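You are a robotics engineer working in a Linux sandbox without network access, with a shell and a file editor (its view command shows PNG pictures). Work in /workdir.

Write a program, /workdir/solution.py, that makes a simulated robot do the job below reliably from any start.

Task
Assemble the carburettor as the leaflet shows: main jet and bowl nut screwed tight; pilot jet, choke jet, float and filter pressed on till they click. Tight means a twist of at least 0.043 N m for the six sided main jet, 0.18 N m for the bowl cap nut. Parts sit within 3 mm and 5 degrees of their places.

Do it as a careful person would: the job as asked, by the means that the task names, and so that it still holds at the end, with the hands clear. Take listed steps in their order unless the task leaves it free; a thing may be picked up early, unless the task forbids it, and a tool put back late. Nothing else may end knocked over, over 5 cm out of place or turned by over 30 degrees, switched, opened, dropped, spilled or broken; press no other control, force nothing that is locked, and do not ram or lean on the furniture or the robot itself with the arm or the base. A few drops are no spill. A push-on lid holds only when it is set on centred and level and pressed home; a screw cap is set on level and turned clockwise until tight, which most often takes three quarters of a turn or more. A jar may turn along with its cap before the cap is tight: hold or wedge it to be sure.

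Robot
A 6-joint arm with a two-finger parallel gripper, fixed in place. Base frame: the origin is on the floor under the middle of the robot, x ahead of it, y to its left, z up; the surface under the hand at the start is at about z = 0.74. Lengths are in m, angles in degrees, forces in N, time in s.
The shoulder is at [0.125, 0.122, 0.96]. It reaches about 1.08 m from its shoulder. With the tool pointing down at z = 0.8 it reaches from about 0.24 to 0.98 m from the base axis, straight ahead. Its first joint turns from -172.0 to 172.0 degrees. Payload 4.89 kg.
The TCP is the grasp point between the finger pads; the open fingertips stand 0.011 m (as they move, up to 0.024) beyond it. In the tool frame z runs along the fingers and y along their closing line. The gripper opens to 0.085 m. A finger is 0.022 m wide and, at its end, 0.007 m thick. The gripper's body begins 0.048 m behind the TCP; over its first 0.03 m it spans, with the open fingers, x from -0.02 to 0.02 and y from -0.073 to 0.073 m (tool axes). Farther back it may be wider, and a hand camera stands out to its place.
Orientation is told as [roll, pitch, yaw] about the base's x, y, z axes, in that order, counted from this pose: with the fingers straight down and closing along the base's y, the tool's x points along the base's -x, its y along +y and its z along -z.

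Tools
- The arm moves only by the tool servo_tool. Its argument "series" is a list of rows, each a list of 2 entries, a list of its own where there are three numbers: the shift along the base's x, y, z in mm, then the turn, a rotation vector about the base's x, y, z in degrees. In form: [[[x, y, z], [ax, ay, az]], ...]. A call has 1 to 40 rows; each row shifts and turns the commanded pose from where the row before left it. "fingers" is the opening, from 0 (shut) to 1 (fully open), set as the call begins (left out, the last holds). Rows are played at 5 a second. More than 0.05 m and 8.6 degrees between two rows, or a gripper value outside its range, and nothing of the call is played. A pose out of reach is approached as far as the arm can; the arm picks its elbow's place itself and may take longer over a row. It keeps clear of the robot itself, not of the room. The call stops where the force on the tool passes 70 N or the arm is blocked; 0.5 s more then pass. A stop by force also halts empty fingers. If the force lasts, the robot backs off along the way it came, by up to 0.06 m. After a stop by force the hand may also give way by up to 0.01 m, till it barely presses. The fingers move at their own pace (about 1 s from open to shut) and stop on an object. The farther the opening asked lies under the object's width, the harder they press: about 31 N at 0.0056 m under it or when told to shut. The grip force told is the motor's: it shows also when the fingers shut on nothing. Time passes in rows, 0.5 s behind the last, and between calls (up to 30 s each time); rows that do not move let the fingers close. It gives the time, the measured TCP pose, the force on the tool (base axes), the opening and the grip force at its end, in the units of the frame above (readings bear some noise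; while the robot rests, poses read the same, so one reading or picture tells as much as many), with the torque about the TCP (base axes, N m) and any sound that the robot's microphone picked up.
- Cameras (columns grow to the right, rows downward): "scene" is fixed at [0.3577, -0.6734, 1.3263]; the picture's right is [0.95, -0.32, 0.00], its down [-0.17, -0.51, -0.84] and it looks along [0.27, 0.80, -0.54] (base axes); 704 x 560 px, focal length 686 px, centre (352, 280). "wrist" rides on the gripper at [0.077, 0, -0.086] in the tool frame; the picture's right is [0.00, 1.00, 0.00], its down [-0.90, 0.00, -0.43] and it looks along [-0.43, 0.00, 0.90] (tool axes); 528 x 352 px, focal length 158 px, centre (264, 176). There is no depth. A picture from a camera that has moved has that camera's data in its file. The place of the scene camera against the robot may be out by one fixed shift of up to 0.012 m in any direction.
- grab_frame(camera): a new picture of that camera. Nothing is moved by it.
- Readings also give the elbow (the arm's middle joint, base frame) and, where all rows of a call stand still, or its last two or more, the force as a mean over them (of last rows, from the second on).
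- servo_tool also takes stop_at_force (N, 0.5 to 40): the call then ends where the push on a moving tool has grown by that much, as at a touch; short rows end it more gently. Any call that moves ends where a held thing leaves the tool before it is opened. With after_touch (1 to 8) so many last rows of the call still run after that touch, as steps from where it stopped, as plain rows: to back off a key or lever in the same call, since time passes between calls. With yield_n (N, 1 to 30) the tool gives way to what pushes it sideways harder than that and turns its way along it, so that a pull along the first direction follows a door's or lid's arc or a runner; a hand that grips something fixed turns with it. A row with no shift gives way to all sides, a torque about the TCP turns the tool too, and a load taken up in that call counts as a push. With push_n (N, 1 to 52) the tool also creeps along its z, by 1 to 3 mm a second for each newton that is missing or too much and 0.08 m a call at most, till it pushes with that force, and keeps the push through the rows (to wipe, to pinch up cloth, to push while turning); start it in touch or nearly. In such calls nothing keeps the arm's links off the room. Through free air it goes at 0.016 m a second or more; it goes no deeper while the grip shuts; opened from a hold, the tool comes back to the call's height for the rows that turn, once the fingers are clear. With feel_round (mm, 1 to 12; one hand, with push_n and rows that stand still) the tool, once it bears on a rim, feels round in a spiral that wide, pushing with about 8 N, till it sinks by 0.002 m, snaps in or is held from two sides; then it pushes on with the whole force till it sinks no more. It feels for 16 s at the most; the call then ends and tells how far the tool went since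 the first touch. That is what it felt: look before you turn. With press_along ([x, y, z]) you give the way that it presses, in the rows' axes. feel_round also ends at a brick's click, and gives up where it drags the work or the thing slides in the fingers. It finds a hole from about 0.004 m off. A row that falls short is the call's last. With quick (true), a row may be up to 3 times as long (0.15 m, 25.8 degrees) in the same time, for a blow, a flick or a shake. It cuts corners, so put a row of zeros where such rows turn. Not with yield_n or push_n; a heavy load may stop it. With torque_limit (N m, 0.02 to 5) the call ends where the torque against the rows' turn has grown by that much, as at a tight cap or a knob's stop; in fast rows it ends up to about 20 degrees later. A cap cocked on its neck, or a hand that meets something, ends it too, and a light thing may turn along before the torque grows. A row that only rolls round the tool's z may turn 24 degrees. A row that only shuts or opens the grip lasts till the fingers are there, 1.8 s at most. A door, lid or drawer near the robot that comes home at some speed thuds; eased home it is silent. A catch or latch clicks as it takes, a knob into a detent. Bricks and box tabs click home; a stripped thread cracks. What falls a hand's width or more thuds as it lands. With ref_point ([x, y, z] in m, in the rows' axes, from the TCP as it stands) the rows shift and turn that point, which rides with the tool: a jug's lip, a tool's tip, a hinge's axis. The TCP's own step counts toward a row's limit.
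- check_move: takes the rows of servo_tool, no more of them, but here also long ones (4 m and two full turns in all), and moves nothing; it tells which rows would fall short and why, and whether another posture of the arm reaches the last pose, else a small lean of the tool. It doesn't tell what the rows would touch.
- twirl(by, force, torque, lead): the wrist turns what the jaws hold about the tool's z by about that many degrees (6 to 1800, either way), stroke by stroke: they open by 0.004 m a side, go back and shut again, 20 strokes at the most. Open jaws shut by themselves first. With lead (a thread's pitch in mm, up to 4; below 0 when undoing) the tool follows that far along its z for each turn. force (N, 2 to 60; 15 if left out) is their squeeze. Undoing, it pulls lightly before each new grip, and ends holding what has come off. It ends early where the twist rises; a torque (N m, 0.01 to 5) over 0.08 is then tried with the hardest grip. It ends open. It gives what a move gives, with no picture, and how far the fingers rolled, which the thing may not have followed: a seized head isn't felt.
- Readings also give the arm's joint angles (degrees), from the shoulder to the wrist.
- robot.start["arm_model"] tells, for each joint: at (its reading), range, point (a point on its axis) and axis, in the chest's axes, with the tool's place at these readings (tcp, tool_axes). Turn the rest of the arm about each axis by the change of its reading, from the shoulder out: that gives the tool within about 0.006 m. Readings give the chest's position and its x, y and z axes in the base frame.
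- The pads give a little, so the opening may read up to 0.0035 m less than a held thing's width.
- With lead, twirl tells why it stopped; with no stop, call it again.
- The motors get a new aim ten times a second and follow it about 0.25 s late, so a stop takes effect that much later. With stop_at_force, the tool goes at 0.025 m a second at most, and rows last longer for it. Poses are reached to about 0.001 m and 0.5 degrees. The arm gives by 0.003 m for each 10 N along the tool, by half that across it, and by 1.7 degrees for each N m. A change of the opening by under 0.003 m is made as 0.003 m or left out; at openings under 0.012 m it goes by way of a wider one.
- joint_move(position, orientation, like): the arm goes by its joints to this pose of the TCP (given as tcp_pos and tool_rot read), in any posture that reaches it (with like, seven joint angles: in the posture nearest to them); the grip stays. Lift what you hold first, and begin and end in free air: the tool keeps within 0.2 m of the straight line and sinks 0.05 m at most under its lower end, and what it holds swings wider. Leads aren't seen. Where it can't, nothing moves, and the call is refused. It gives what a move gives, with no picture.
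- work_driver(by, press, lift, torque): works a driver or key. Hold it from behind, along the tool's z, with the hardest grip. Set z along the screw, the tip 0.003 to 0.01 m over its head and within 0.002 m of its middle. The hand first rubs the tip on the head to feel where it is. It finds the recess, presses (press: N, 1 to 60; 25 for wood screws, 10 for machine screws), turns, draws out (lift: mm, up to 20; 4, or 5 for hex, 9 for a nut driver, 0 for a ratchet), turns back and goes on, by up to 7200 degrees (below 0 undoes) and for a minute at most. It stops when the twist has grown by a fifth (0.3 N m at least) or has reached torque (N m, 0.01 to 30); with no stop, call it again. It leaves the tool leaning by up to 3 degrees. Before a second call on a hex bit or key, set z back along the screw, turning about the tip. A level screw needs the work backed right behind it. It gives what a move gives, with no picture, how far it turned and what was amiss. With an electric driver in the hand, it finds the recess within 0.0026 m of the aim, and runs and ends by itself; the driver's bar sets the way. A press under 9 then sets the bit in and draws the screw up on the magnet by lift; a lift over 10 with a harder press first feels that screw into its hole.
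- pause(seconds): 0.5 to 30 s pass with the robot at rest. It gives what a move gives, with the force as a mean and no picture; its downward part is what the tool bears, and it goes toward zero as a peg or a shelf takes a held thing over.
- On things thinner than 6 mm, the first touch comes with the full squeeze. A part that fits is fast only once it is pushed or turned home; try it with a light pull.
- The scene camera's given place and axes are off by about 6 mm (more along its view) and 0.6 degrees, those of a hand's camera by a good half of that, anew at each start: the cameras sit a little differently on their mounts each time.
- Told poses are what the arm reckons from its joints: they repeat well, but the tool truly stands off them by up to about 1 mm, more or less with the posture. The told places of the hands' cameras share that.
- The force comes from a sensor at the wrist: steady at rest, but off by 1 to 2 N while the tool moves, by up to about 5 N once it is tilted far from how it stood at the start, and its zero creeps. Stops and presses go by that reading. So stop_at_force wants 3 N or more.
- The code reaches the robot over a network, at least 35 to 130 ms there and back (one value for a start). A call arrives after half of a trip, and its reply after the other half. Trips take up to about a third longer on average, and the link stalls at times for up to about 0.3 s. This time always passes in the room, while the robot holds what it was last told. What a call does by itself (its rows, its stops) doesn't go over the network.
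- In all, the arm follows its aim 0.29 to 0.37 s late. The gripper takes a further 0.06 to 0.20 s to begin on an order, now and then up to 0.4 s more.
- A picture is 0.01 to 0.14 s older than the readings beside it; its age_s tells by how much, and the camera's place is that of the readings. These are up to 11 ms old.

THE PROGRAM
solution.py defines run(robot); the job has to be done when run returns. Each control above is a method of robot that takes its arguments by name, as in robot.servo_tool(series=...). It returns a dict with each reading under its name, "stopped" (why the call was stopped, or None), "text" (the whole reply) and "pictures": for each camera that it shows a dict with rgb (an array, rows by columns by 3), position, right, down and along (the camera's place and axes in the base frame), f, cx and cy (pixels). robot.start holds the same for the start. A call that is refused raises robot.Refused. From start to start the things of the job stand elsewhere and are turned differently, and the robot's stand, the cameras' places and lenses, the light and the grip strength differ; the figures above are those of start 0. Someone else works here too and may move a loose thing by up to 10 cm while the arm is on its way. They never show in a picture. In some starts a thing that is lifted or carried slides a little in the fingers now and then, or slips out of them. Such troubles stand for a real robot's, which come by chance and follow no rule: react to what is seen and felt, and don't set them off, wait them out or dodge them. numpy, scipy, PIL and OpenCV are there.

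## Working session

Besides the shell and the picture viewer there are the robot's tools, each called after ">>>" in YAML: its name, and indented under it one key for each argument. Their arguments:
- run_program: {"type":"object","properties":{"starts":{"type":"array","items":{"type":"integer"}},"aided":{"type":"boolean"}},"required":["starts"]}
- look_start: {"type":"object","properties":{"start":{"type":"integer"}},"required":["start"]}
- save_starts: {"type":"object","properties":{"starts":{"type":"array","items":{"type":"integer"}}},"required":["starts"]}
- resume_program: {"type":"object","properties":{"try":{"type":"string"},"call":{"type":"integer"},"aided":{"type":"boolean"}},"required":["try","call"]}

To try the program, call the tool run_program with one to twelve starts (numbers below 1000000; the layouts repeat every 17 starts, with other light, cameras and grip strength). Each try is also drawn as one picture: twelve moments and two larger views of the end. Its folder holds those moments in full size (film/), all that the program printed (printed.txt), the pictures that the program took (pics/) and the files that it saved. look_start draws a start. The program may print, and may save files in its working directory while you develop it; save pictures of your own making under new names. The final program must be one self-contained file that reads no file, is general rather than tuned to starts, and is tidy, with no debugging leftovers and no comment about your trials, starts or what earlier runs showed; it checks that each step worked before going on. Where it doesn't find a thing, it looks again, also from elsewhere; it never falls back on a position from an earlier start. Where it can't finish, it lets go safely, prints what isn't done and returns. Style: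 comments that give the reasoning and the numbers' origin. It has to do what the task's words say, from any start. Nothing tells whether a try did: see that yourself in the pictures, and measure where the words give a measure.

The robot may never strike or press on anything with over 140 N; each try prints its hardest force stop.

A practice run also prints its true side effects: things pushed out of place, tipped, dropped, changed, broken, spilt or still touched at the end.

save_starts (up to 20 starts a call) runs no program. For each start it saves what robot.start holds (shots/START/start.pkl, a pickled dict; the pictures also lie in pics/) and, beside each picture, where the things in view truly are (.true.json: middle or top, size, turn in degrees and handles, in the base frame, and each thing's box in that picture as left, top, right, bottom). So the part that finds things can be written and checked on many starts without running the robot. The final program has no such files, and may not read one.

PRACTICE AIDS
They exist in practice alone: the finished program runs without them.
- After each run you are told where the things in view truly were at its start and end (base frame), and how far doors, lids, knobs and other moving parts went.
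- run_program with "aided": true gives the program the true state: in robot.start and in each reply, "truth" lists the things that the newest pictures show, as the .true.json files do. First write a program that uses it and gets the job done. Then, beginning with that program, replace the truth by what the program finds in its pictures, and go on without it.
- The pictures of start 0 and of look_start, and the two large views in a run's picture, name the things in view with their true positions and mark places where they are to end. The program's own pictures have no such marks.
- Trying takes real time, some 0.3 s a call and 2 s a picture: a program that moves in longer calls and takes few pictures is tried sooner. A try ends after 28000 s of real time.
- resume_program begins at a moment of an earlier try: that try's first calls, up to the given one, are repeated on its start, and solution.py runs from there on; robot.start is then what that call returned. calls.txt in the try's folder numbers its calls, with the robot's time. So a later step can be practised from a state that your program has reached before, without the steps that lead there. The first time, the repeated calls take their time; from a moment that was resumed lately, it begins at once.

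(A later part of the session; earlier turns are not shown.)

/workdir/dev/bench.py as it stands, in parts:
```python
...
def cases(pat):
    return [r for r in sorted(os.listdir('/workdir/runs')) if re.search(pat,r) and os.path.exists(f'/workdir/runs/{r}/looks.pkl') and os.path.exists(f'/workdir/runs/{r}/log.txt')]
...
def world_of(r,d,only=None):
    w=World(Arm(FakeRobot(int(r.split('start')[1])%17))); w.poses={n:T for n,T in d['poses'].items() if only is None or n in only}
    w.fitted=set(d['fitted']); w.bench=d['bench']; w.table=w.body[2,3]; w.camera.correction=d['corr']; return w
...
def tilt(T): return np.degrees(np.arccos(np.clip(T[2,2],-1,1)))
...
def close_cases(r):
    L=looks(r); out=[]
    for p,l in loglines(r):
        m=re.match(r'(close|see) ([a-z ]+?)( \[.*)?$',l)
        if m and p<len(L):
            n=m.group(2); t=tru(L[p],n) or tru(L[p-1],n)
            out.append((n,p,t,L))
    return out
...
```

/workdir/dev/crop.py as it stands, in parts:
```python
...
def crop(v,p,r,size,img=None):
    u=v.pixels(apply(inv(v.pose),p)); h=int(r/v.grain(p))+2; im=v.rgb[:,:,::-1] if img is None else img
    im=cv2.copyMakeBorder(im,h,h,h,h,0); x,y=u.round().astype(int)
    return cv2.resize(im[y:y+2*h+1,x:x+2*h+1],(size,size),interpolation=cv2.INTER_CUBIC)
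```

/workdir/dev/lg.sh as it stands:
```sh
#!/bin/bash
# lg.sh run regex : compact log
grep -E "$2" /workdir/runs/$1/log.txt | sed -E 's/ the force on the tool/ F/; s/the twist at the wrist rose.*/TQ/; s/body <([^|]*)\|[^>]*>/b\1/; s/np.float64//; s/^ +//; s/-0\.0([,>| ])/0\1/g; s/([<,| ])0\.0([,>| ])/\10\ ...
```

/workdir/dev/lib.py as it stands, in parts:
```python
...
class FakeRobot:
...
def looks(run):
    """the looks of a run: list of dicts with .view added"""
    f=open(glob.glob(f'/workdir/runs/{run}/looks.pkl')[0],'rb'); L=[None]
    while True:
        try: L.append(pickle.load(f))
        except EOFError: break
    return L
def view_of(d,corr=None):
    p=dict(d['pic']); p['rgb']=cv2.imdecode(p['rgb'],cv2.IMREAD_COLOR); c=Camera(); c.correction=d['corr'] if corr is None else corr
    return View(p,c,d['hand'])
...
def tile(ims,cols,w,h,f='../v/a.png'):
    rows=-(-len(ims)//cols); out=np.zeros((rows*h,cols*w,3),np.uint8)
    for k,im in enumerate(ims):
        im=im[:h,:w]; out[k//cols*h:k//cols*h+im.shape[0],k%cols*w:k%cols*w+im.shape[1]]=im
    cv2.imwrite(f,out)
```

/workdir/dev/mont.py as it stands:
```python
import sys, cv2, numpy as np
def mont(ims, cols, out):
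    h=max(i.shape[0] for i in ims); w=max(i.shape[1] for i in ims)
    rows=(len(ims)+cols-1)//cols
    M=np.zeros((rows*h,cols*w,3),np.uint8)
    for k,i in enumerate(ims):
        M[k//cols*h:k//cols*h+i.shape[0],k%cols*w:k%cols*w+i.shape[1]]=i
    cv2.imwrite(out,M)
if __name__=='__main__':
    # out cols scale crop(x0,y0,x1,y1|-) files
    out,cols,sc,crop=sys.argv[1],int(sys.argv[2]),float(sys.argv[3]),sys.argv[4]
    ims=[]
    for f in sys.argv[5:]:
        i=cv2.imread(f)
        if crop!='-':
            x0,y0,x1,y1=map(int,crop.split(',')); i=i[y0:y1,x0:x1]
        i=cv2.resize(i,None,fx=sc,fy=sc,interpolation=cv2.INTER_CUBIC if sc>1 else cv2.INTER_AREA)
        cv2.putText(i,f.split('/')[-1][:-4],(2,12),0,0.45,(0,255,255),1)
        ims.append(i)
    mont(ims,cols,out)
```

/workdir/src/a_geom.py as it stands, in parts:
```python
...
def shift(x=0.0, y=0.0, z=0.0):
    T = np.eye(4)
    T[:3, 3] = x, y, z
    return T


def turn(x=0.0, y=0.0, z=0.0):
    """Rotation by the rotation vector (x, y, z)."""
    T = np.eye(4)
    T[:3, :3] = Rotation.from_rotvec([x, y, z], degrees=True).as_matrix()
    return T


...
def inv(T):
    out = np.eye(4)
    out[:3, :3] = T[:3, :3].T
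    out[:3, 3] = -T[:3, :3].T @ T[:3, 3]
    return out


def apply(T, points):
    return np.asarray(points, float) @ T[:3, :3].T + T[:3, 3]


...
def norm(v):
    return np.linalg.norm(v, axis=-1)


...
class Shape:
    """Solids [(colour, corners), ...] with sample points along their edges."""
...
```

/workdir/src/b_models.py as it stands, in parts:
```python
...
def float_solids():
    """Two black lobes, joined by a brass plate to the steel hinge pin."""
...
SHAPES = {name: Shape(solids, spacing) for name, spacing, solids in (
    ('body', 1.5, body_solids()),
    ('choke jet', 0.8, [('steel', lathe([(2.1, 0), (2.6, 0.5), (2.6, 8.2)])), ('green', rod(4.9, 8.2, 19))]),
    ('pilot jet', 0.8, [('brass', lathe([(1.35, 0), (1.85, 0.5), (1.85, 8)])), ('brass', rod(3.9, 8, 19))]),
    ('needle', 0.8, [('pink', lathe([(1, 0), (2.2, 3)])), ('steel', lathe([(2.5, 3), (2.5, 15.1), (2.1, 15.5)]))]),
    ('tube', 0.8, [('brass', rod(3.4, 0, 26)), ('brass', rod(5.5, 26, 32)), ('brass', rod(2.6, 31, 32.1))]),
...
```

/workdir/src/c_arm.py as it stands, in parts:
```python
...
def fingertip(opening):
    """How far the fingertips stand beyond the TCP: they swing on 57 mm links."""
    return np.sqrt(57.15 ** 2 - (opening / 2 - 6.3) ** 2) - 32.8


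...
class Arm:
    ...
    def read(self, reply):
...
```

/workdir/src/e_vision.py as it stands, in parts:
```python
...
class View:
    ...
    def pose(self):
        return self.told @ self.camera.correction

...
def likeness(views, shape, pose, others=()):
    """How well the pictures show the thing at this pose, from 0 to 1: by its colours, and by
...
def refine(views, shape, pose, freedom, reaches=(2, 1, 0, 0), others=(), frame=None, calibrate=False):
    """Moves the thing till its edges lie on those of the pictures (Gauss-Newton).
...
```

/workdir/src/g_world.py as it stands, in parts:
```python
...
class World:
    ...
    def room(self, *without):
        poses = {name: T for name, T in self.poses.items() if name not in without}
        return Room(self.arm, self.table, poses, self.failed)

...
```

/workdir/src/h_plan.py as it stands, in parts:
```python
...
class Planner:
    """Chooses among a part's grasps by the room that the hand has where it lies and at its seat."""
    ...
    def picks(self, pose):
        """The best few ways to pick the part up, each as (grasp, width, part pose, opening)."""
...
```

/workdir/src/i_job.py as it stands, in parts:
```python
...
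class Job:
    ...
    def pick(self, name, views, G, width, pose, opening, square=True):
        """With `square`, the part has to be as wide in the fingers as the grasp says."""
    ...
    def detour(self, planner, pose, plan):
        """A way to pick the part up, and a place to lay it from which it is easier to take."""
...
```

```bash
cd /workdir && cat dev/lib.py dev/crop.py | head -90; dev/lg.sh 043_start27 'detour|at part|felt' 150 | awk '$1>970 && $1<1340'
```

```text
import glob,json,pickle,sys,time
for f in sorted(glob.glob('/workdir/src/[a-i]_*.py')): exec(compile(open(f).read(),f,'exec'))
np.set_printoptions(linewidth=200,precision=2,suppress=True)
sys.path.insert(0,'/workdir/dev')
from mont import mont
def pic(f):
    j=json.load(open(f[:-4]+'.json')); j['rgb']=cv2.imread(f)[:,:,::-1].copy(); return j
class FakeRobot:
    def __init__(s,i): s.start=pickle.load(open(f'/workdir/shots/{i}/start.pkl','rb'))
def truth(i):
    th={}
    for c in ('scene','wrist'):
        th.update({t['name']:t for t in json.load(open(f'/workdir/shots/{i}/pics/000_{c}.true.json'))['things']})
    return th
def overlay(v,items,S=4,pad=10,size=None,whole=False):
    U=[]
    for sh,T in items:
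        idx=sh.seen_edges(apply(inv(T),v.eye)); q=apply(inv(v.pose)@T,sh.points[idx]); U.append(v.pixels(q[q[:,2]>20]))
    uv=np.vstack(U)
    if len(uv)==0: return np.zeros((10,10,3),np.uint8)
    lo=np.clip(uv.min(0)-pad,0,None).astype(int); hi=np.minimum(uv.max(0)+pad,v.size).astype(int)
    if whole: lo=np.zeros(2,int); hi=v.size
    if (hi-lo).min()<2: return np.zeros((10,10,3),np.uint8)
    if size: S=size/max(hi-lo)
    im=cv2.resize(v.rgb[lo[1]:hi[1],lo[0]:hi[0],::-1],None,fx=S,fy=S,interpolation=cv2.INTER_CUBIC)
    for p in (uv-lo+0.5)*S-0.5:
        if np.abs(p).max()<1e4: cv2.circle(im,tuple(int(x) for x in np.round(p)),0,(0,255,0),-1)
    return im
PAL={'red':(0,0,255),'orange':(0,140,255),'wood':(30,70,110),'brass':(0,255,255),'green':(0,255,0),'grey':(150,150,150),'black':(120,0,120),'bench':(120,60,0)}
def classes(v):
    M=np.dstack([v.colours[k] for k in PAL]); im=np.array(list(PAL.values()),np.uint8)[M.argmax(2)]; im[M.max(2)<110]=0
    im[v.open==0]//=3
    return im
NAMES={'float needle':'needle','emulsion tube':'tube','bowl gasket':'gasket','drilled float bowl':'bowl','fibre washer':'washer','six sided main jet':'main jet','twin float':'float','bowl cap nut':'nut','fuel filter':'filter','carburettor leaflet':'leaflet','slotted block':'fuse block'}
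def survey(i):
    d=pickle.load(open(glob.glob(f'/workdir/runs/02[678]_start{i}/survey.pkl')[0],'rb'))
    cam,sc=Camera(),Camera(); V={}
    for tag,p,h in d['log']: V.setdefault(tag,[]).append(View(p,sc if tag=='scene' else cam,h))
    th=truth(i)
    for tr in d.get('truth',[]):
        for t in (tr['things'] if isinstance(tr,dict) else tr or []): th[t['name']]=t
    return V,d['B'],{NAMES.get(k,k):t for k,t in th.items()}
def calibrated(i):
    V,B,th=survey(i); B,c=pickle.load(open('/workdir/dev/cal.pkl','rb'))[i]; V['cal'][0].camera.correction=c
    return V,B,th
def tpose(th,n):
    t=th[n]; c=np.array(t['centre'])*1000
    return shift(c[0],c[1],t['foot_top_z'][0]*1000)@turn(z=t['yaw'])
def log(*a): pass
def looks(run):
    """the looks of a run: list of dicts with .view added"""
    f=open(glob.glob(f'/workdir/runs/{run}/looks.pkl')[0],'rb'); L=[None]
    while True:
        try: L.append(pickle.load(f))
        except EOFError: break
    return L
def view_of(d,corr=None):
    p=dict(d['pic']); p['rgb']=cv2.imdecode(p['rgb'],cv2.IMREAD_COLOR); c=Camera(); c.correction=d['corr'] if corr is None else corr
    return View(p,c,d['hand'])
def oth(d,*w): return [(SHAPES[n],T) for n,T in d['poses'].items() if n not in w]
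def tile(ims,cols,w,h,f='../v/a.png'):
    rows=-(-len(ims)//cols); out=np.zeros((rows*h,cols*w,3),np.uint8)
    for k,im in enumerate(ims):
        im=im[:h,:w]; out[k//cols*h:k//cols*h+im.shape[0],k%cols*w:k%cols*w+im.shape[1]]=im
    cv2.imwrite(f,out)
exec(open('/workdir/dev/lib.py').read())
def tru(d,n):
    tr=d['truth']; t=[t for t in (tr['things'] if isinstance(tr,dict) else tr or []) if NAMES.get(t['name'],t['name'])==n]
    return t[0] if t else None
def crop(v,p,r,size,img=None):
    u=v.pixels(apply(inv(v.pose),p)); h=int(r/v.grain(p))+2; im=v.rgb[:,:,::-1] if img is None else img
    im=cv2.copyMakeBorder(im,h,h,h,h,0); x,y=u.round().astype(int)
    return cv2.resize(im[y:y+2*h+1,x:x+2*h+1],(size,size),interpolation=cv2.INTER_CUBIC)
977 p120 detour <555.9,-170.4,744.7|0,-90.0,0>
1015 p121 felt -0.68
1015 p121 at part <-0.7,0.1,0.5|-0.1,0.1,0.2>  F
1038 p123 detour <555.9,-170.4,744.7|0,-90.0,0>
1072 p124 felt -0.48
1072 p124 at part <0.3,-0.6,0.6|0.3,0.3,-0.2>  F
1095 p129 detour <546.4,-165.0,744.7|90.7,-52.4,90.7>
1131 p130 felt -0.48
1131 p130 at part <-0.4,0.3,0.6|-0.3,0,0.2>  F
1148 p132 detour <546.4,-165.0,744.7|90.7,-52.4,90.7>
1191 p133 felt -0.48
1191 p133 at part <-0.1,0.3,0.9|0.2,0,-0.1>  F
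1223 p135 detour <544.1,-167.3,744.7|110.4,-29.6,110.4>
1269 p136 felt -0.78
1269 p136 at part <0.8,0,0.1|-0.1,-0.3,0.1>  F
1295 p138 detour <555.9,-170.4,744.7|0,-90.0,0>
1326 p139 felt -0.59
1326 p139 at part <-0.7,-0.3,0.3|0,-0.2,0.4>  F
```

```bash
cd /workdir/dev && cat > t24.py <<'E'
exec(open('/workdir/dev/bench.py').read().split("if __name__")[0])
def setup(r,p,name):
    L=looks(r); d=L[p+1]; w=world_of(r,d); w.arm.aim=w.arm.pose=L[p]['hand'][0]
    job=Job(FakeRobot(int(r.split('start')[1])%17)); job.world=w; job.arm=w.arm
    return L,w,job,Planner(name,w.body,w.room(name))
def descr(name,pose,G,width,op):
    T=pose@G; tip=apply(T,(0,0,fingertip(width))); mid=apply(pose,SHAPES[name].middle)
    loc=apply(inv(T),apply(pose,SHAPES[name].corners))
    return 'tilt %.0f closing-vs-axis %.0f w%.1f op%.0f part x %.1f..%.1f z-tip %.1f..%.1f'%(np.degrees(np.arccos(-T[2,2])),np.degrees(np.arccos(abs(G[2,1]))),width,op,loc[:,0].min(),loc[:,0].max(),loc[:,2].min()-fingertip(width),loc[:,2].max()-fingertip(width))
if __name__=='__main__':
  for p in (120,123,129):
    L,w,job,pl=setup('043_start27',p,'main jet'); pose=w.poses['main jet']; print(inv(w.body)@pose)
    for G,width,P,op in pl.picks(pose): print(descr('main jet',P,G,width,op))
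    t=time.time(); pick,place=job.detour(pl,pose,None); print('chosen',descr('main jet',pick[2],pick[0],pick[1],pick[3]),time.time()-t)
E
python3 t24.py
```

```text
[[ -0.     0.12   0.99 -73.09]
 [ -0.    -0.99   0.12 -19.11]
 [  1.    -0.     0.     4.46]
 [  0.     0.     0.     1.  ]]
tilt 25 closing-vs-axis 90 w10.3 op20 part x -11.0..3.2 z-tip -5.9..5.5
tilt 25 closing-vs-axis 90 w10.3 op20 part x -3.2..11.0 z-tip -5.9..5.5
tilt 25 closing-vs-axis 90 w10.3 op16 part x -11.0..3.2 z-tip -5.9..5.5
tilt 25 closing-vs-axis 90 w10.3 op16 part x -3.2..11.0 z-tip -5.9..5.5
tilt 45 closing-vs-axis 90 w10.3 op20 part x -11.9..1.7 z-tip -6.3..7.2
tilt 25 closing-vs-axis 90 w10.3 op20 part x -15.0..-0.8 z-tip -7.8..3.7
tilt 25 closing-vs-axis 90 w10.3 op20 part x 0.8..15.0 z-tip -7.8..3.7
tilt 45 closing-vs-axis 90 w10.3 op16 part x -11.9..1.7 z-tip -6.3..7.2
tilt 0 closing-vs-axis 90 w10.3 op20 part x -10.7..1.9 z-tip -8.3..0.6
tilt 0 closing-vs-axis 90 w10.3 op16 part x -10.7..1.9 z-tip -8.3..0.6
chosen tilt 25 closing-vs-axis 90 w10.3 op20 part x -11.0..3.2 z-tip -5.9..5.5 21.225960969924927
[[ -0.     0.2    0.98 -71.72]
 [ -0.    -0.98   0.2  -20.38]
 [  1.    -0.     0.     4.46]
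 [  0.     0.     0.     1.  ]]
tilt 25 closing-vs-axis 90 w10.3 op20 part x -11.0..3.2 z-tip -5.9..5.5
tilt 25 closing-vs-axis 90 w10.3 op20 part x -3.2..11.0 z-tip -5.9..5.5
tilt 25 closing-vs-axis 90 w10.3 op16 part x -11.0..3.2 z-tip -5.9..5.5
tilt 25 closing-vs-axis 90 w10.3 op16 part x -3.2..11.0 z-tip -5.9..5.5
tilt 45 closing-vs-axis 90 w10.3 op20 part x -11.9..1.7 z-tip -6.3..7.2
tilt 45 closing-vs-axis 90 w10.3 op16 part x -11.9..1.7 z-tip -6.3..7.2
tilt 25 closing-vs-axis 75 w12.0 op22 part x -10.9..3.6 z-tip -6.2..5.7
tilt 25 closing-vs-axis 75 w12.0 op22 part x -3.5..11.0 z-tip -6.2..5.7
tilt 25 closing-vs-axis 75 w12.0 op18 part x -10.9..3.6 z-tip -6.2..5.7
tilt 25 closing-vs-axis 75 w12.0 op18 part x -3.5..11.0 z-tip -6.2..5.7
chosen tilt 25 closing-vs-axis 90 w10.3 op20 part x -11.0..3.2 z-tip -5.9..5.5 18.42492389678955
[[ -0.     0.45   0.89 -68.76]
 [ -0.    -0.89   0.45 -22.  ]
 [  1.    -0.     0.     4.46]
 [  0.     0.     0.     1.  ]]
tilt 45 closing-vs-axis 90 w10.3 op20 part x -11.9..1.7 z-tip -6.3..7.2
tilt 45 closing-vs-axis 90 w10.3 op20 part x -1.7..11.9 z-tip -6.3..7.2
tilt 45 closing-vs-axis 90 w10.3 op16 part x -11.9..1.7 z-tip -6.3..7.2
tilt 45 closing-vs-axis 90 w10.3 op16 part x -1.7..11.9 z-tip -6.3..7.2
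tilt 25 closing-vs-axis 75 w12.0 op22 part x -10.9..3.6 z-tip -6.2..5.7
tilt 25 closing-vs-axis 75 w12.0 op18 part x -10.9..3.6 z-tip -6.2..5.7
tilt 25 closing-vs-axis 75 w12.0 op22 part x -3.5..11.0 z-tip -6.2..5.7
tilt 25 closing-vs-axis 75 w12.0 op18 part x -3.5..11.0 z-tip -6.2..5.7
tilt 45 closing-vs-axis 75 w12.0 op22 part x -11.8..2.0 z-tip -6.3..7.5
tilt 45 closing-vs-axis 75 w12.0 op18 part x -11.8..2.0 z-tip -6.3..7.5
chosen tilt 45 closing-vs-axis 90 w10.3 op20 part x -11.9..1.7 z-tip -6.3..7.2 19.464037656784058
```

```bash
cd /workdir; dev/lg.sh 043_start27 '.' 140 | awk '$1>1446' | awk '/done float|GIVEN UP float/{print;exit}{print}' | grep -v 'aimed\|lifted\|last look' | head -90
```

```text
1456 p173   see float [0.47, 0.41, 0.26, 0.2]
1456 p173 plan float <524.7,225.4,740.3|0,0,-156.0> ((4.3), 0)
1466 p174 at part <-0.3,-0.1,-0.4|-0.3,0.3,0> None
1467 p174 grip float 46.00 24.60
1474 p176 DROP float <-62.9,169.1,99.1|0.2,0.2,-125.5> -> -132.2,111.5,8.7 180
1474 p176 TROUBLE float it slipped out of the fingers
1474 p177 SLIP float <-62.9,169.1,99.1|0.2,0.2,-125.5> TRUE -68.6,-58.1,-99.7 tilt 180
1488 p181   see float [0.5, 0.44, 0.29, 0.25]
1488 p181 plan float <516.1,20.2,758.9|179.2,16.5,0> None
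1488 p181 detour <528.2,189.9,758.9|90.0,-155.9,0>
1527 p182 at part <0.4,0.1,-0.7|0,-0.2,0> None
1528 p182 grip float 39.50 24.60
1540 p183 laid float -0.20
1550 p185   see float [0.52, 0.51, 0.31, 0.25]
1550 p185 plan float <527.4,190.8,740.3|0,0,59.7> ((4.1), 0)
1569 p186 at part <0.2,-0.2,0.2|-0.2,0.2,0> None
1572 p186 grip float 46.00 24.60
1574 p187 TROUBLE float it slipped out of the fingers
1574 p188 SLIP float <-121.3,281.5,104.3|-0.4,-0.4,59.6> TRUE -57.1,28.3,-104.9 tilt 180
1590 p192   see float [0.52, 0.48, 0.35, 0.28]
1590 p192 plan float <470.2,220.8,740.3|0,0,45.3> ((4.1), 0)
1610 p192 LAG <2.5,0,-1.4|0,-0.1,-0.3> 0.3,-0.4,-0.3 False
1616 p193 at part <0.2,0.2,0|0.0,0,-0.1> None
1618 p193 grip float 46.00 24.70
1627 p195 hover float b0.3,0.2,0 hand <1.1,0,0.0|0,0,0> 0.23 0.29 TRUE -0.8,0.6,0.2 tilt 180
1631 p195 offer float 0.00 0 <0.1,0.9,5.0|0.7,-0.1,-0.3> 1.3,-0.6,0.6  F
1637 p195 hemmed True
1640 p195 push 18 4.22 0
1643 p195 push 26 -0.48 0
1645 p195 push 34 -1.98 0
1645 p195 TROUBLE float it did not click
1648 p195 LAG <1.4,0,11.5|-0.2,0.6,0> 0.9,-0.4,-0.8 the arm fell short
1659 p195 laid float 1.10
1670 p197   see float [0.55, 0.5, 0.36, 0.28]
1670 p197 plan float <530.1,-388.9,758.9|-1.0,180.0,0> None
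1670 p197 detour <569.5,-410.0,758.9|90.0,-155.9,0>
1693 p198 at part <-0.2,0,0.1|0,0.2,0.2> None
1695 p198 grip float 39.50 23.90
1698 p199 TROUBLE float it slipped out of the fingers
1698 p200 SLIP float <-120.6,-298.1,84.0|-0.5,-179.9,-0.2> TRUE -4.5,18.3,-64.0 tilt 175
1714 p204   see float [0.44, 0.39, 0.26, 0.25]
1714 p204 plan float <522.2,-368.7,740.3|0,0,49.8> ((4.5), 1)
1738 p205 at part <-0.6,-0.1,-0.1|0.2,0.2,-0.1> None
1740 p205 grip float 46.00 24.60
1750 p207 hover float b-0.5,0.1,0 hand <-2.1,0,0.2|0,0.1,0> 0.39 0.43 TRUE -0.9,0.2,0.5 tilt 180
1755 p207 offer float 0.00 0 <0.8,1.4,8.3|-0.2,-0.7,-0.3> 6.0,-1.2,0.8  F
1760 p207 hemmed False
1766 p207 offer float -1.00 0 <-0.3,1.7,5.3|0.3,0.3,-0.4> 1.2,-0.7,0.7  F
1770 p207 hemmed False
1776 p207 offer float 1.00 0 <0.3,-0.3,10.7|-0.7,0,-0.1> 4.7,0.7,0  F
1776 p207 TROUBLE float it does not go into its place
1788 p207 laid float -0.20
1798 p209   see float [0.57, 0.52, 0.33, 0.28]
1798 p209 plan float <588.1,-411.1,758.9|1.1,-180.0,0> None
1798 p209 detour <529.5,-410.1,758.9|90.0,-155.9,0>
1831 p210 at part <0.1,0.3,0.1|-0.2,0.2,-0.3> None
1832 p210 grip float 39.50 24.50
1843 p211 laid float -0.20
1851 p213   see float [0.5, 0.47, 0.3, 0.26]
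1851 p213 plan float <528.8,-409.4,758.9|89.5,-156.2,0> None
1851 p213 detour <569.5,-410.0,758.9|90.0,-155.9,0>
1884 p214 at part <0.2,0.9,0.4|-0.3,0.2,0> None
1885 p214 grip float 39.50 24.00
1895 p215 laid float 0.31
1903 p217   see float [0.5, 0.47, 0.31, 0.3]
1903 p217 plan float <568.2,-409.7,758.9|-89.5,156.1,0> None
1903 p217 detour <529.5,-410.1,758.9|90.0,-155.9,0>
1936 p218 at part <0.3,0.5,-0.1|-0.4,0.2,-0.1> None
1938 p218 grip float 39.10 24.90
1947 p219 laid float 0.30
1955 p221   see float [0.49, 0.47, 0.3, 0.27]
1955 p221 plan float <528.7,-409.3,758.9|90.3,-155.7,0> None
1955 p221 detour <509.4,-350.2,758.9|90.0,-155.9,0>
1986 p222 at part <0.3,-0.1,0.3|0,0,0> None
1988 p222 grip float 39.50 24.30
1998 p223 laid float -0.00
2000 p223 TROUBLE float the hand has no room to take it
2007 p225   see float [0.48, 0.45, 0.24, 0.23]
2007 p225 plan float <508.5,-350.2,758.9|90.5,-155.6,0> None
2007 p225 detour <709.1,-229.7,758.9|90.0,-155.9,0>
2037 p226 at part <-0.2,0.8,-0.6|0,0,-0.2> None
2039 p226 grip float 39.50 25.20
2050 p227 laid float 0.20
2058 p229   see float [0.53, 0.47, 0.28, 0.27]
2058 p229 plan float <708.2,-229.0,758.9|89.6,-156.1,0> None
2058 p229 detour <669.1,-209.8,758.9|90.0,-155.9,0>
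2100 p230 at part <0.9,-0.2,-0.6|0.3,0.3,0> None
2101 p230 grip float 39.50 24.90
2110 p231 laid float 0.11
2119 p233   see float [0.53, 0.48, 0.34, 0.32]
```

```bash
cd /workdir/dev && cat > t25.py <<'E'
exec(open('/workdir/dev/bench.py').read().split("if __name__")[0])
L=looks('043_start27'); ims=[]
for p in (173,181,185,192,204,213):
    T=L[p+1]['poses']['float']; c=apply(T,SHAPES['float'].middle)
    for q in (p-1,p): ims.append(crop(view_of(L[q]),c,32,300))
tile(ims,4,300,300)
E
python3 t25.py
```

```text
(no output)
```

View /workdir/v/a.png

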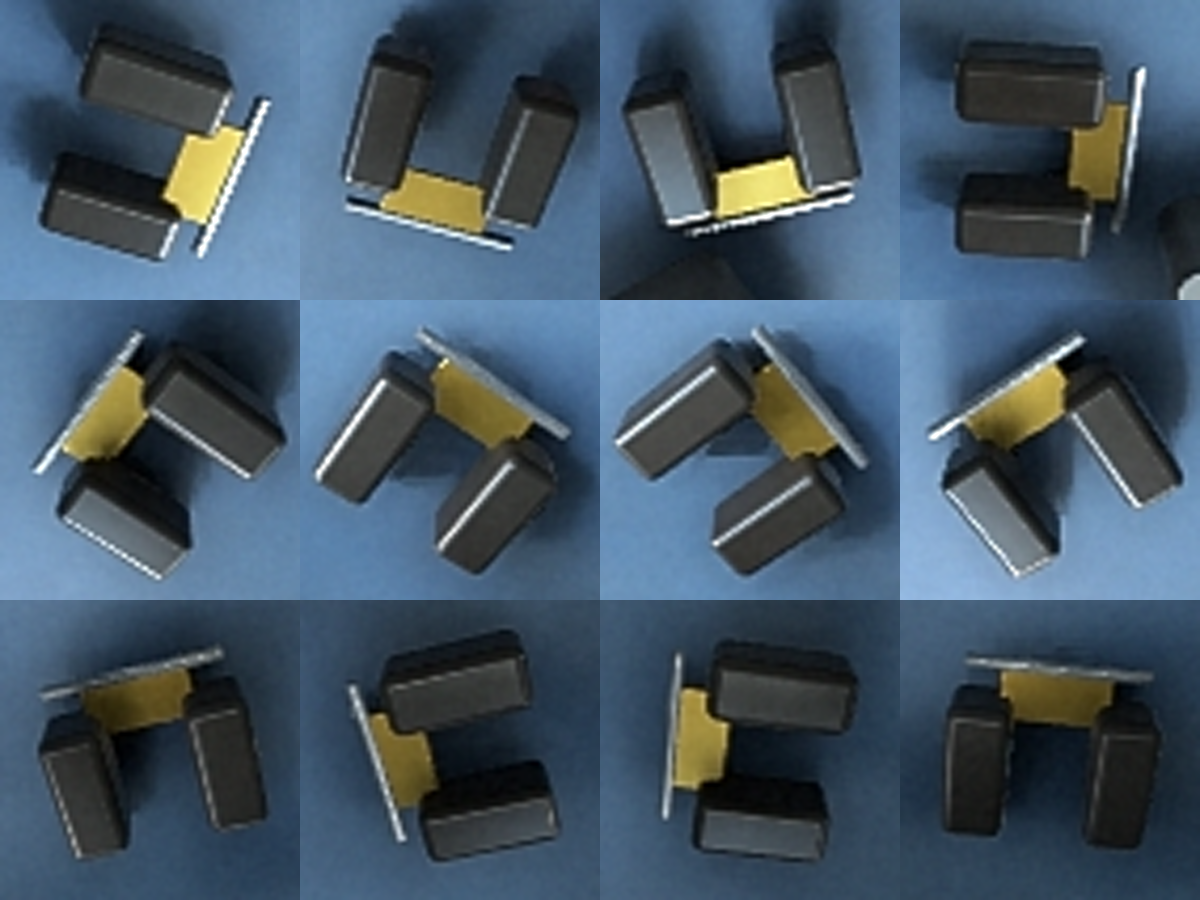

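```bash
cd /workdir/dev && cat > t26.py <<'E'
exec(open('/workdir/dev/bench.py').read().split("if __name__")[0])
LOBES,HINGE=Shape(float_solids()[:2],2.0),Shape(float_solids()[2:])
for r in cases('^0(37|41|42|43)'):
  for n,p,t,L in close_cases(r):
    if n!='float' or t is None or 'float' not in L[p+1]['poses']: continue
    T=L[p+1]['poses']['float']
    if abs(T[2,2])<.8: continue
    V=[view_of(L[p-1]),view_of(L[p])]; o=oth(L[p+1],'float')
    F=T@shift(z=18.6)@turn(y=180); up,dn=(T,F) if T[2,2]>0 else (F,T)
    l=[likeness(V,HINGE,X,o+[(LOBES,X)]) for X in (up,dn)]
    X=refine(V,HINGE,up@shift(z=-2.9),(2,2,5,0,0,2),(3,2,1,0),o+[(LOBES,up)])
    print(r,p,'true',t['tilt'],'was %.0f'%tilt(T),np.round(l,2),'z %.1f'%((inv(up)@X)[2,3]+2.9), 'base %.0f'%norm(V[0].eye-V[1].eye))
E
python3 t26.py
```

```text
037_start19 56 true 0 was 0 [0.58 0.29] z 4.7 base 85
037_start23 42 true 0 was 0 [0.6  0.38] z 1.9 base 80
037_start24 48 true 0 was 0 [0.55 0.28] z 1.7 base 76
037_start25 46 true 0 was 0 [0.58 0.31] z 2.3 base 75
037_start26 50 true 0 was 0 [0.62 0.37] z 2.7 base 88
037_start26 54 true 0 was 0 [0.53 0.36] z 1.0 base 89
037_start28 42 true 0 was 0 [0.64 0.42] z 2.5 base 83
037_start29 42 true 0 was 0 [0.61 0.34] z 3.0 base 77
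037_start31 57 true 0 was 0 [0.55 0.24] z 3.5 base 80
037_start32 46 true 0 was 0 [0.62 0.4 ] z 2.2 base 79
037_start34 46 true 0 was 180 [0.31 0.42] z 2.5 base 90
037_start34 50 true 0 was 0 [0.62 0.27] z 2.8 base 95
041_start18 27 true 0 was 0 [0.38 0.35] z 1.8 base 101
041_start20 35 true 0 was 0 [0.5  0.38] z 1.4 base 95
041_start26 35 true 0 was 0 [0.22 0.23] z 0.6 base 89
041_start30 27 true 0 was 0 [0.53 0.33] z 1.7 base 91
041_start35 27 true 0 was 0 [0.46 0.34] z 2.1 base 103
041_start36 35 true 0 was 0 [0.43 0.31] z 2.3 base 91
041_start45 27 true 0 was 0 [0.57 0.34] z 1.0 base 84
041_start47 27 true 0 was 0 [0.53 0.33] z 2.0 base 83
041_start50 35 true 0 was 0 [0.54 0.31] z -0.0 base 75
041_start63 27 true 0 was 0 [0.57 0.34] z 2.3 base 88
042_start19 89 true 0 was 0 [0.54 0.3 ] z 4.2 base 82
042_start24 56 true 0 was 0 [0.54 0.37] z 0.9 base 76
042_start26 42 true 0 was 0 [0.64 0.35] z 2.4 base 89
042_start26 46 true 0 was 0 [0.56 0.39] z 1.7 base 87
042_start28 51 true 0 was 0 [0.63 0.4 ] z 2.8 base 83
042_start31 49 true 0 was 0 [0.64 0.35] z 3.4 base 78
042_start32 58 true 0 was 0 [0.72 0.35] z 1.3 base 76
043_start21 241 true 0 was 0 [0.47 0.41] z 0.8 base 83
043_start21 249 true 15 was 16 [0.48 0.13] z 1.8 base 86
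043_start22 128 true 0 was 0 [0.58 0.35] z 0.9 base 89
043_start22 136 true 0 was 0 [0.59 0.35] z 1.6 base 94
043_start27 173 true 0 was 0 [0.7 0.4] z 1.8 base 85
043_start27 181 true 180 was 180 [0.29 0.58] z -2.5 base 73
043_start27 185 true 180 was 0 [0.49 0.41] z -2.9 base 86
043_start27 192 true 180 was 0 [0.46 0.42] z -2.9 base 82
043_start27 197 true 180 was 180 [0.31 0.53] z -3.2 base 86
043_start27 204 true 180 was 0 [0.36 0.47] z -3.5 base 86
043_start27 209 true 180 was 180 [0.32 0.52] z -3.9 base 87
043_start27 213 true 180 was 180 [0.37 0.53] z -3.9 base 85
043_start27 217 true 180 was 180 [0.39 0.52] z -3.9 base 85
043_start27 221 true 180 was 180 [0.37 0.54] z -3.9 base 85
043_start27 225 true 180 was 180 [0.39 0.55] z -3.6 base 85
043_start27 229 true 180 was 180 [0.34 0.58] z -4.1 base 86
043_start27 233 true 180 was 180 [0.39 0.54] z -3.6 base 86
043_start27 237 true 180 was 180 [0.35 0.61] z -3.6 base 87
043_start27 241 true 180 was 180 [0.37 0.53] z -3.2 base 86
043_start27 245 true 180 was 180 [0.36 0.55] z -3.6 base 87
043_start27 249 true 180 was 0 [0.53 0.42] z -3.4 base 85
043_start27 254 true 180 was 180 [0.22 0.46] z -4.4 base 86
043_start27 258 true 180 was 180 [0.35 0.57] z -3.0 base 86
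043_start27 262 true 180 was 180 [0.36 0.51] z -3.4 base 86
043_start27 269 true 0 was 0 [0.61 0.34] z 2.1 base 84
043_start33 122 true 0 was 0 [0.5 0.3] z 2.0 base 96
043_start33 126 true 0 was 0 [0.53 0.31] z 2.5 base 97
```

```bash
cd /workdir; for s in 21 22 27 33; do echo == $s; dev/lg.sh 043_start$s 'washer|gasket' 120 | grep -v 'aimed\|lifted\|last look\|survey\|hover\|SLIP' | grep -A40 DROP | grep -v 'offer\|inspect' | head -36; done
```

```text
== 21
2561 p257 DROP gasket <-93.1,-182.9,97.8|-0.2,0,-62.3> -> -93.6,-182.2,14.9 0
2561 p257 TROUBLE gasket it slipped out of the fingers
2575 p262   see gasket [0.67, 0.21, 0.16, 0.13]
2582 p264 plan gasket <556.9,-124.0,754.1|0,0.0,118.2> ((3.6), 0)
2607 p265 grip gasket 67.90 2.00
2630 p269 done gasket
2720 p286   see washer [0.54, 0.51]
2720 p286 plan washer <628.5,172.2,750.1|0,0,-0.2> ((4.0), 2)
2751 p287 grip washer 20.30 0.00
2752 p287 TROUBLE washer the fingers did not close on it
2767 p289   see washer [0.53, 0.42]
2767 p289 plan washer <631.8,169.0,755.2|25.0,-9.7,-7.4> ((4.0), 2)
2797 p290 grip washer 22.30 17.90
2805 p292 DROP washer <-5.5,39.6,146.3|9.1,-12.7,20.9> -> -82.1,98.8,10.9 0
2805 p292 TROUBLE washer it slipped out of the fingers
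2822 p297   see washer [0.76, 0.4, 0.24]
2822 p297 plan washer <568.9,157.2,750.1|0,0.0,-1.4> ((4.4), 2)
2850 p298 grip washer 20.00 0.30
2852 p298 TROUBLE washer the fingers did not close on it
2860 p300   see washer [0.49, 0.48, 0.33]
2860 p300 plan washer <564.0,152.2,747.1|23.0,-26.4,2.4> ((4.4), 2)
2894 p301 grip washer 20.00 0.10
2895 p301 TROUBLE washer the fingers did not close on it
2906 p303   see washer [0.54, 0.43, 0.33]
2906 p303 plan washer <565.8,151.7,747.2|26.3,-21.4,5.5> ((3.2), 3)
2941 p304 grip washer 20.30 0.10
2942 p304 TROUBLE washer the fingers did not close on it
2952 p306   see washer [0.49, 0.34, 0.28]
2952 p306 plan washer <569.6,150.1,746.7|33.6,-11.8,2.0> ((0.4), 4)
2987 p307 grip washer 22.30 17.00
3002 p308 laid washer 1.49
3012 p310   see washer [0.79, 0.17]
3012 p310 plan washer <632.8,-81.5,740.1|0,0,0.3> ((4.5), 2)
3036 p311 grip washer 22.30 17.30
3063 p315 done washer
== 22
1327 p144 DROP gasket <-78.2,-70.6,159.6|0.3,-0.2,-96.4> -> -77.0,-68.4,11.8 13
1327 p144 TROUBLE gasket it slipped out of the fingers
1344 p149   see gasket [0.36, 0.29, 0.21, 0.17]
1344 p149 plan gasket <572.8,-109.1,751.7|-13.4,4.2,84.6> ((4.0), 8)
1394 p150 grip gasket 58.80 1.70
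1395 p150 TROUBLE gasket it slipped out of the fingers
1412 p155   see gasket [0.36, 0.31, 0.26, 0.23]
1412 p155 plan gasket <572.7,-108.9,751.7|-13.5,3.7,84.4> ((2.7), 9)
1451 p156 grip gasket 59.20 2.00
1453 p156 TROUBLE gasket it slipped out of the fingers
1469 p161   see gasket [0.38, 0.3, 0.22, 0.21]
1469 p161 plan gasket <572.3,-108.3,751.6|-13.3,3.7,85.3> ((0.7), 9)
1542 p162 grip gasket 55.50 0.10
1543 p162 TROUBLE gasket the fingers did not close on it
1554 p164   see gasket [0.37, 0.33, 0.29, 0.29]
1554 p164 plan gasket <572.9,-105.8,751.2|-13.8,4.8,86.9> ((0.7), 11)
1631 p165 grip gasket 55.20 0.10
1632 p165 TROUBLE gasket the fingers did not close on it
1643 p167   see gasket [0.38, 0.29, 0.24, 0.24]
1643 p167 plan gasket <570.3,-107.7,750.9|-12.4,5.8,88.8> ((0.7), 9)
1682 p168 grip gasket 60.00 2.30
1694 p169 laid gasket -2.74
1703 p171   see gasket [0.4, 0.26, 0.16, 0.14]
1703 p171 plan gasket <540.5,-140.8,754.2|0,0,81.5> ((3.6), 0)
1734 p172 grip gasket 68.00 2.80
1756 p176 done gasket
1844 p193   see washer [0.72, 0.37]
1844 p193 plan washer <607.2,149.6,757.2|0,0,-1.3> ((3.0), 0)
1862 p194 grip washer 23.60 21.00
1867 p196 DROP washer <-42.1,189.9,104.4|0,0.3,-1.4> -> -19.1,156.4,0.8 0
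1867 p196 TROUBLE washer it slipped out of the fingers
1879 p201   see washer [0.76, 0.21]
1879 p201 plan washer <629.9,115.2,740.2|0,0.0,-2.1> ((4.2), 4)
1910 p202 grip washer 22.00 17.80
1937 p206 done washer
== 27
2639 p277 DROP gasket <-61.7,-188.5,118.2|0.1,-0.5,-101.0> -> -60.8,-188.7,14.7 0
2639 p277 TROUBLE gasket it slipped out of the fingers
2654 p282   see gasket [0.68, 0.25, 0.19, 0.16]
2654 p282 plan gasket <588.0,-278.6,754.3|0,0.0,78.9> ((3.6), 0)
2683 p283 grip gasket 68.00 1.70
2703 p287 done gasket
2796 p304   see washer [0.79, 0.33]
2796 p304 plan washer <700.9,68.6,757.3|0,0,0.6> ((2.9), 0)
2816 p305 grip washer 22.80 18.70
2821 p307 DROP washer <37.2,113.4,148.8|0.1,-0.1,6.8> -> 16.8,108.2,10.7 180
2821 p307 TROUBLE washer it slipped out of the fingers
2838 p312   see washer [0.75, 0.39, 0.08]
2838 p312 plan washer <665.9,18.3,750.3|0,0.0,-1.4> ((4.5), 2)
2869 p313 grip washer 19.80 0.00
2870 p313 TROUBLE washer the fingers did not close on it
2880 p315   see washer [0.81, 0.41, 0.32]
2880 p315 plan washer <671.1,19.5,750.3|0,0.0,0.3> ((4.4), 2)
2904 p316 grip washer 22.00 18.30
2928 p320 done washer
== 33
3796 p341 DROP gasket <-81.1,-135.0,158.1|0,-0.2,-93.3> -> -80.1,-134.9,8.5 13
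3796 p341 TROUBLE gasket it slipped out of the fingers
3809 p346   see gasket [0.4, 0.37, 0.31, 0.31]
3809 p346 plan gasket <619.3,-175.1,749.9|-6.4,13.0,86.2> ((2.4), 0)
3841 p347 grip gasket 68.10 1.90
3864 p351 done gasket
6539 p581   see washer [0.65, 0.31]
6539 p581 plan washer <685.4,111.7,757.5|0,0,0.4> ((3.0), 0)
6555 p582 grip washer 23.70 17.90
6561 p584 DROP washer <-3.9,43.4,149.1|0.2,0.2,-10.9> -> -69.8,51.1,0.5 0
6561 p584 TROUBLE washer it slipped out of the fingers
6579 p589   see washer [0.74, 0.22]
6579 p589 plan washer <629.7,10.9,740.5|0,0,-0.4> ((3.2), 2)
6607 p590 grip washer 21.90 18.40
6637 p594 TROUBLE washer it is not seen in its place
6709 p622 TROUBLE washer it was not found on the bench
6780 p650 TROUBLE washer it was not found on the bench
6783 p650 GIVEN UP washer
```

```bash
cd /workdir; for f in runs/0{37,42,43}_*/log.txt; do grep -B4 -A1 'grip washer' $f | grep -v 'lifted\|TROUBLE\|see\|LAG' | sed -E 's/ the force on the tool/ F/; s/np.float64//; s/^ +//' | awk -v f=$(basename $(dirname $f)) '/plan washer/{p=$0; sub(/.*\|/,"",p)} /last look/{l=$7} /felt/{fe=$4} /at part/{a=$5" "$6} /grip washer/{ if (p !~ /, [01]\)$/) print f,$2,p,"err",l,"felt",fe,a,$5,$6; fe=""}'; done; dev/lg.sh 043_start33 '.' 140 | awk '$1>6570 && $1<6720'
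```

```text
037_start25 p77 -0.0,0.0,-0.4> ((1.1), 2) err TRUE felt -0.49 <-0.2,-0.8,0.2|0.3,-0.0,-0.1> F 20.90 1.00
037_start25 p80 -0.0,0.0,-0.4> ((1.1), 2) err TRUE felt -0.58 <-0.4,-0.5,0.5|0.1,-0.2,0.1> F 22.10 24.20
037_start25 p87 0.0,-0.0,0.7> ((3.2), 4) err TRUE felt -0.68 <-0.7,0.5,0.3|-0.4,-0.2,0.3> F 22.30 28.10
043_start21 p287 0.0,-0.0,-0.2> ((4.0), 2) err TRUE felt -0.33 <-0.3,-0.3,0.5|-0.2,0.0,-0.2> F 20.30 0.00
043_start21 p290 25.0,-9.7,-7.4> ((4.0), 2) err TRUE felt  <-0.7,-0.1,0.5|0.1,0.0,-0.3> None 22.30 17.90
043_start21 p298 0.0,0.0,-1.4> ((4.4), 2) err TRUE felt  <-2.7,0.7,2.8|0.1,0.1,-0.2> None 20.00 0.30
043_start21 p301 23.0,-26.4,2.4> ((4.4), 2) err TRUE felt  <0.1,-0.0,-0.5|-0.1,-0.2,-0.0> None 20.00 0.10
043_start21 p304 26.3,-21.4,5.5> ((3.2), 3) err TRUE felt  <0.1,0.0,0.4|0.1,-0.0,-0.1> None 20.30 0.10
043_start21 p307 33.6,-11.8,2.0> ((0.4), 4) err TRUE felt  <-0.8,-0.4,0.1|-0.2,-0.1,-0.2> None 22.30 17.00
043_start21 p311 0.0,-0.0,0.3> ((4.5), 2) err TRUE felt -0.73 <-0.4,-0.5,0.4|-0.2,0.1,0.1> F 22.30 17.30
043_start22 p202 0.0,0.0,-2.1> ((4.2), 4) err TRUE felt -0.50 <-0.7,-0.4,0.3|0.3,0.4,-0.1> F 22.00 17.80
043_start27 p313 0.0,0.0,-1.4> ((4.5), 2) err TRUE felt -0.95 <-0.6,-0.1,0.1|-0.1,-0.0,0.1> F 19.80 0.00
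043_start27 p316 0.0,0.0,0.3> ((4.4), 2) err TRUE felt -0.95 <-0.3,-0.2,0.4|-0.0,0.2,0.0> F 22.00 18.30
043_start33 p590 0.0,-0.0,-0.4> ((3.2), 2) err TRUE felt -0.30 <-0.3,0.6,0.4|-0.1,-0.1,0.1> F 21.90 18.40
6579 p589   see washer [0.74, 0.22]
6579 p589 plan washer <629.7,10.9,740.5|0,0,-0.4> ((3.2), 2)
6588 p590 last look washer 0.75 TRUE 0.3,0.1,-0.5 tilt 0
6595 p590 felt -0.30
6595 p590 at part <-0.3,0.6,0.4|-0.1,-0.1,0.1>  F
6607 p590 grip washer 21.90 18.40
6608 p591 lifted TRUE 1.0,0.9,-0.2 tilt 0
6620 p592 hover washer b0.1,-0.1,-0.1 hand <1.5,0,0.1|0,-0.9,0> 0.57 0.67 TRUE -1.0,0.4,-0.4 tilt 0
6624 p592 aimed <0,0.1,23.8|0.5,-1.0,0>
6629 p592 offer washer 0.00 0 <0.5,0.2,-1.6|0.5,-1.0,0> -1.0,-0.5,2.5 None
6637 p594 inspect washer 0.07 <-1.8,0.5,8.8|-3.0,9.0,-0.1> 10.95 TRUE 0,0.1,-23.9 tilt 19
6637 p594 TROUBLE washer it is not seen in its place
6709 p622 TROUBLE washer it was not found on the bench
```

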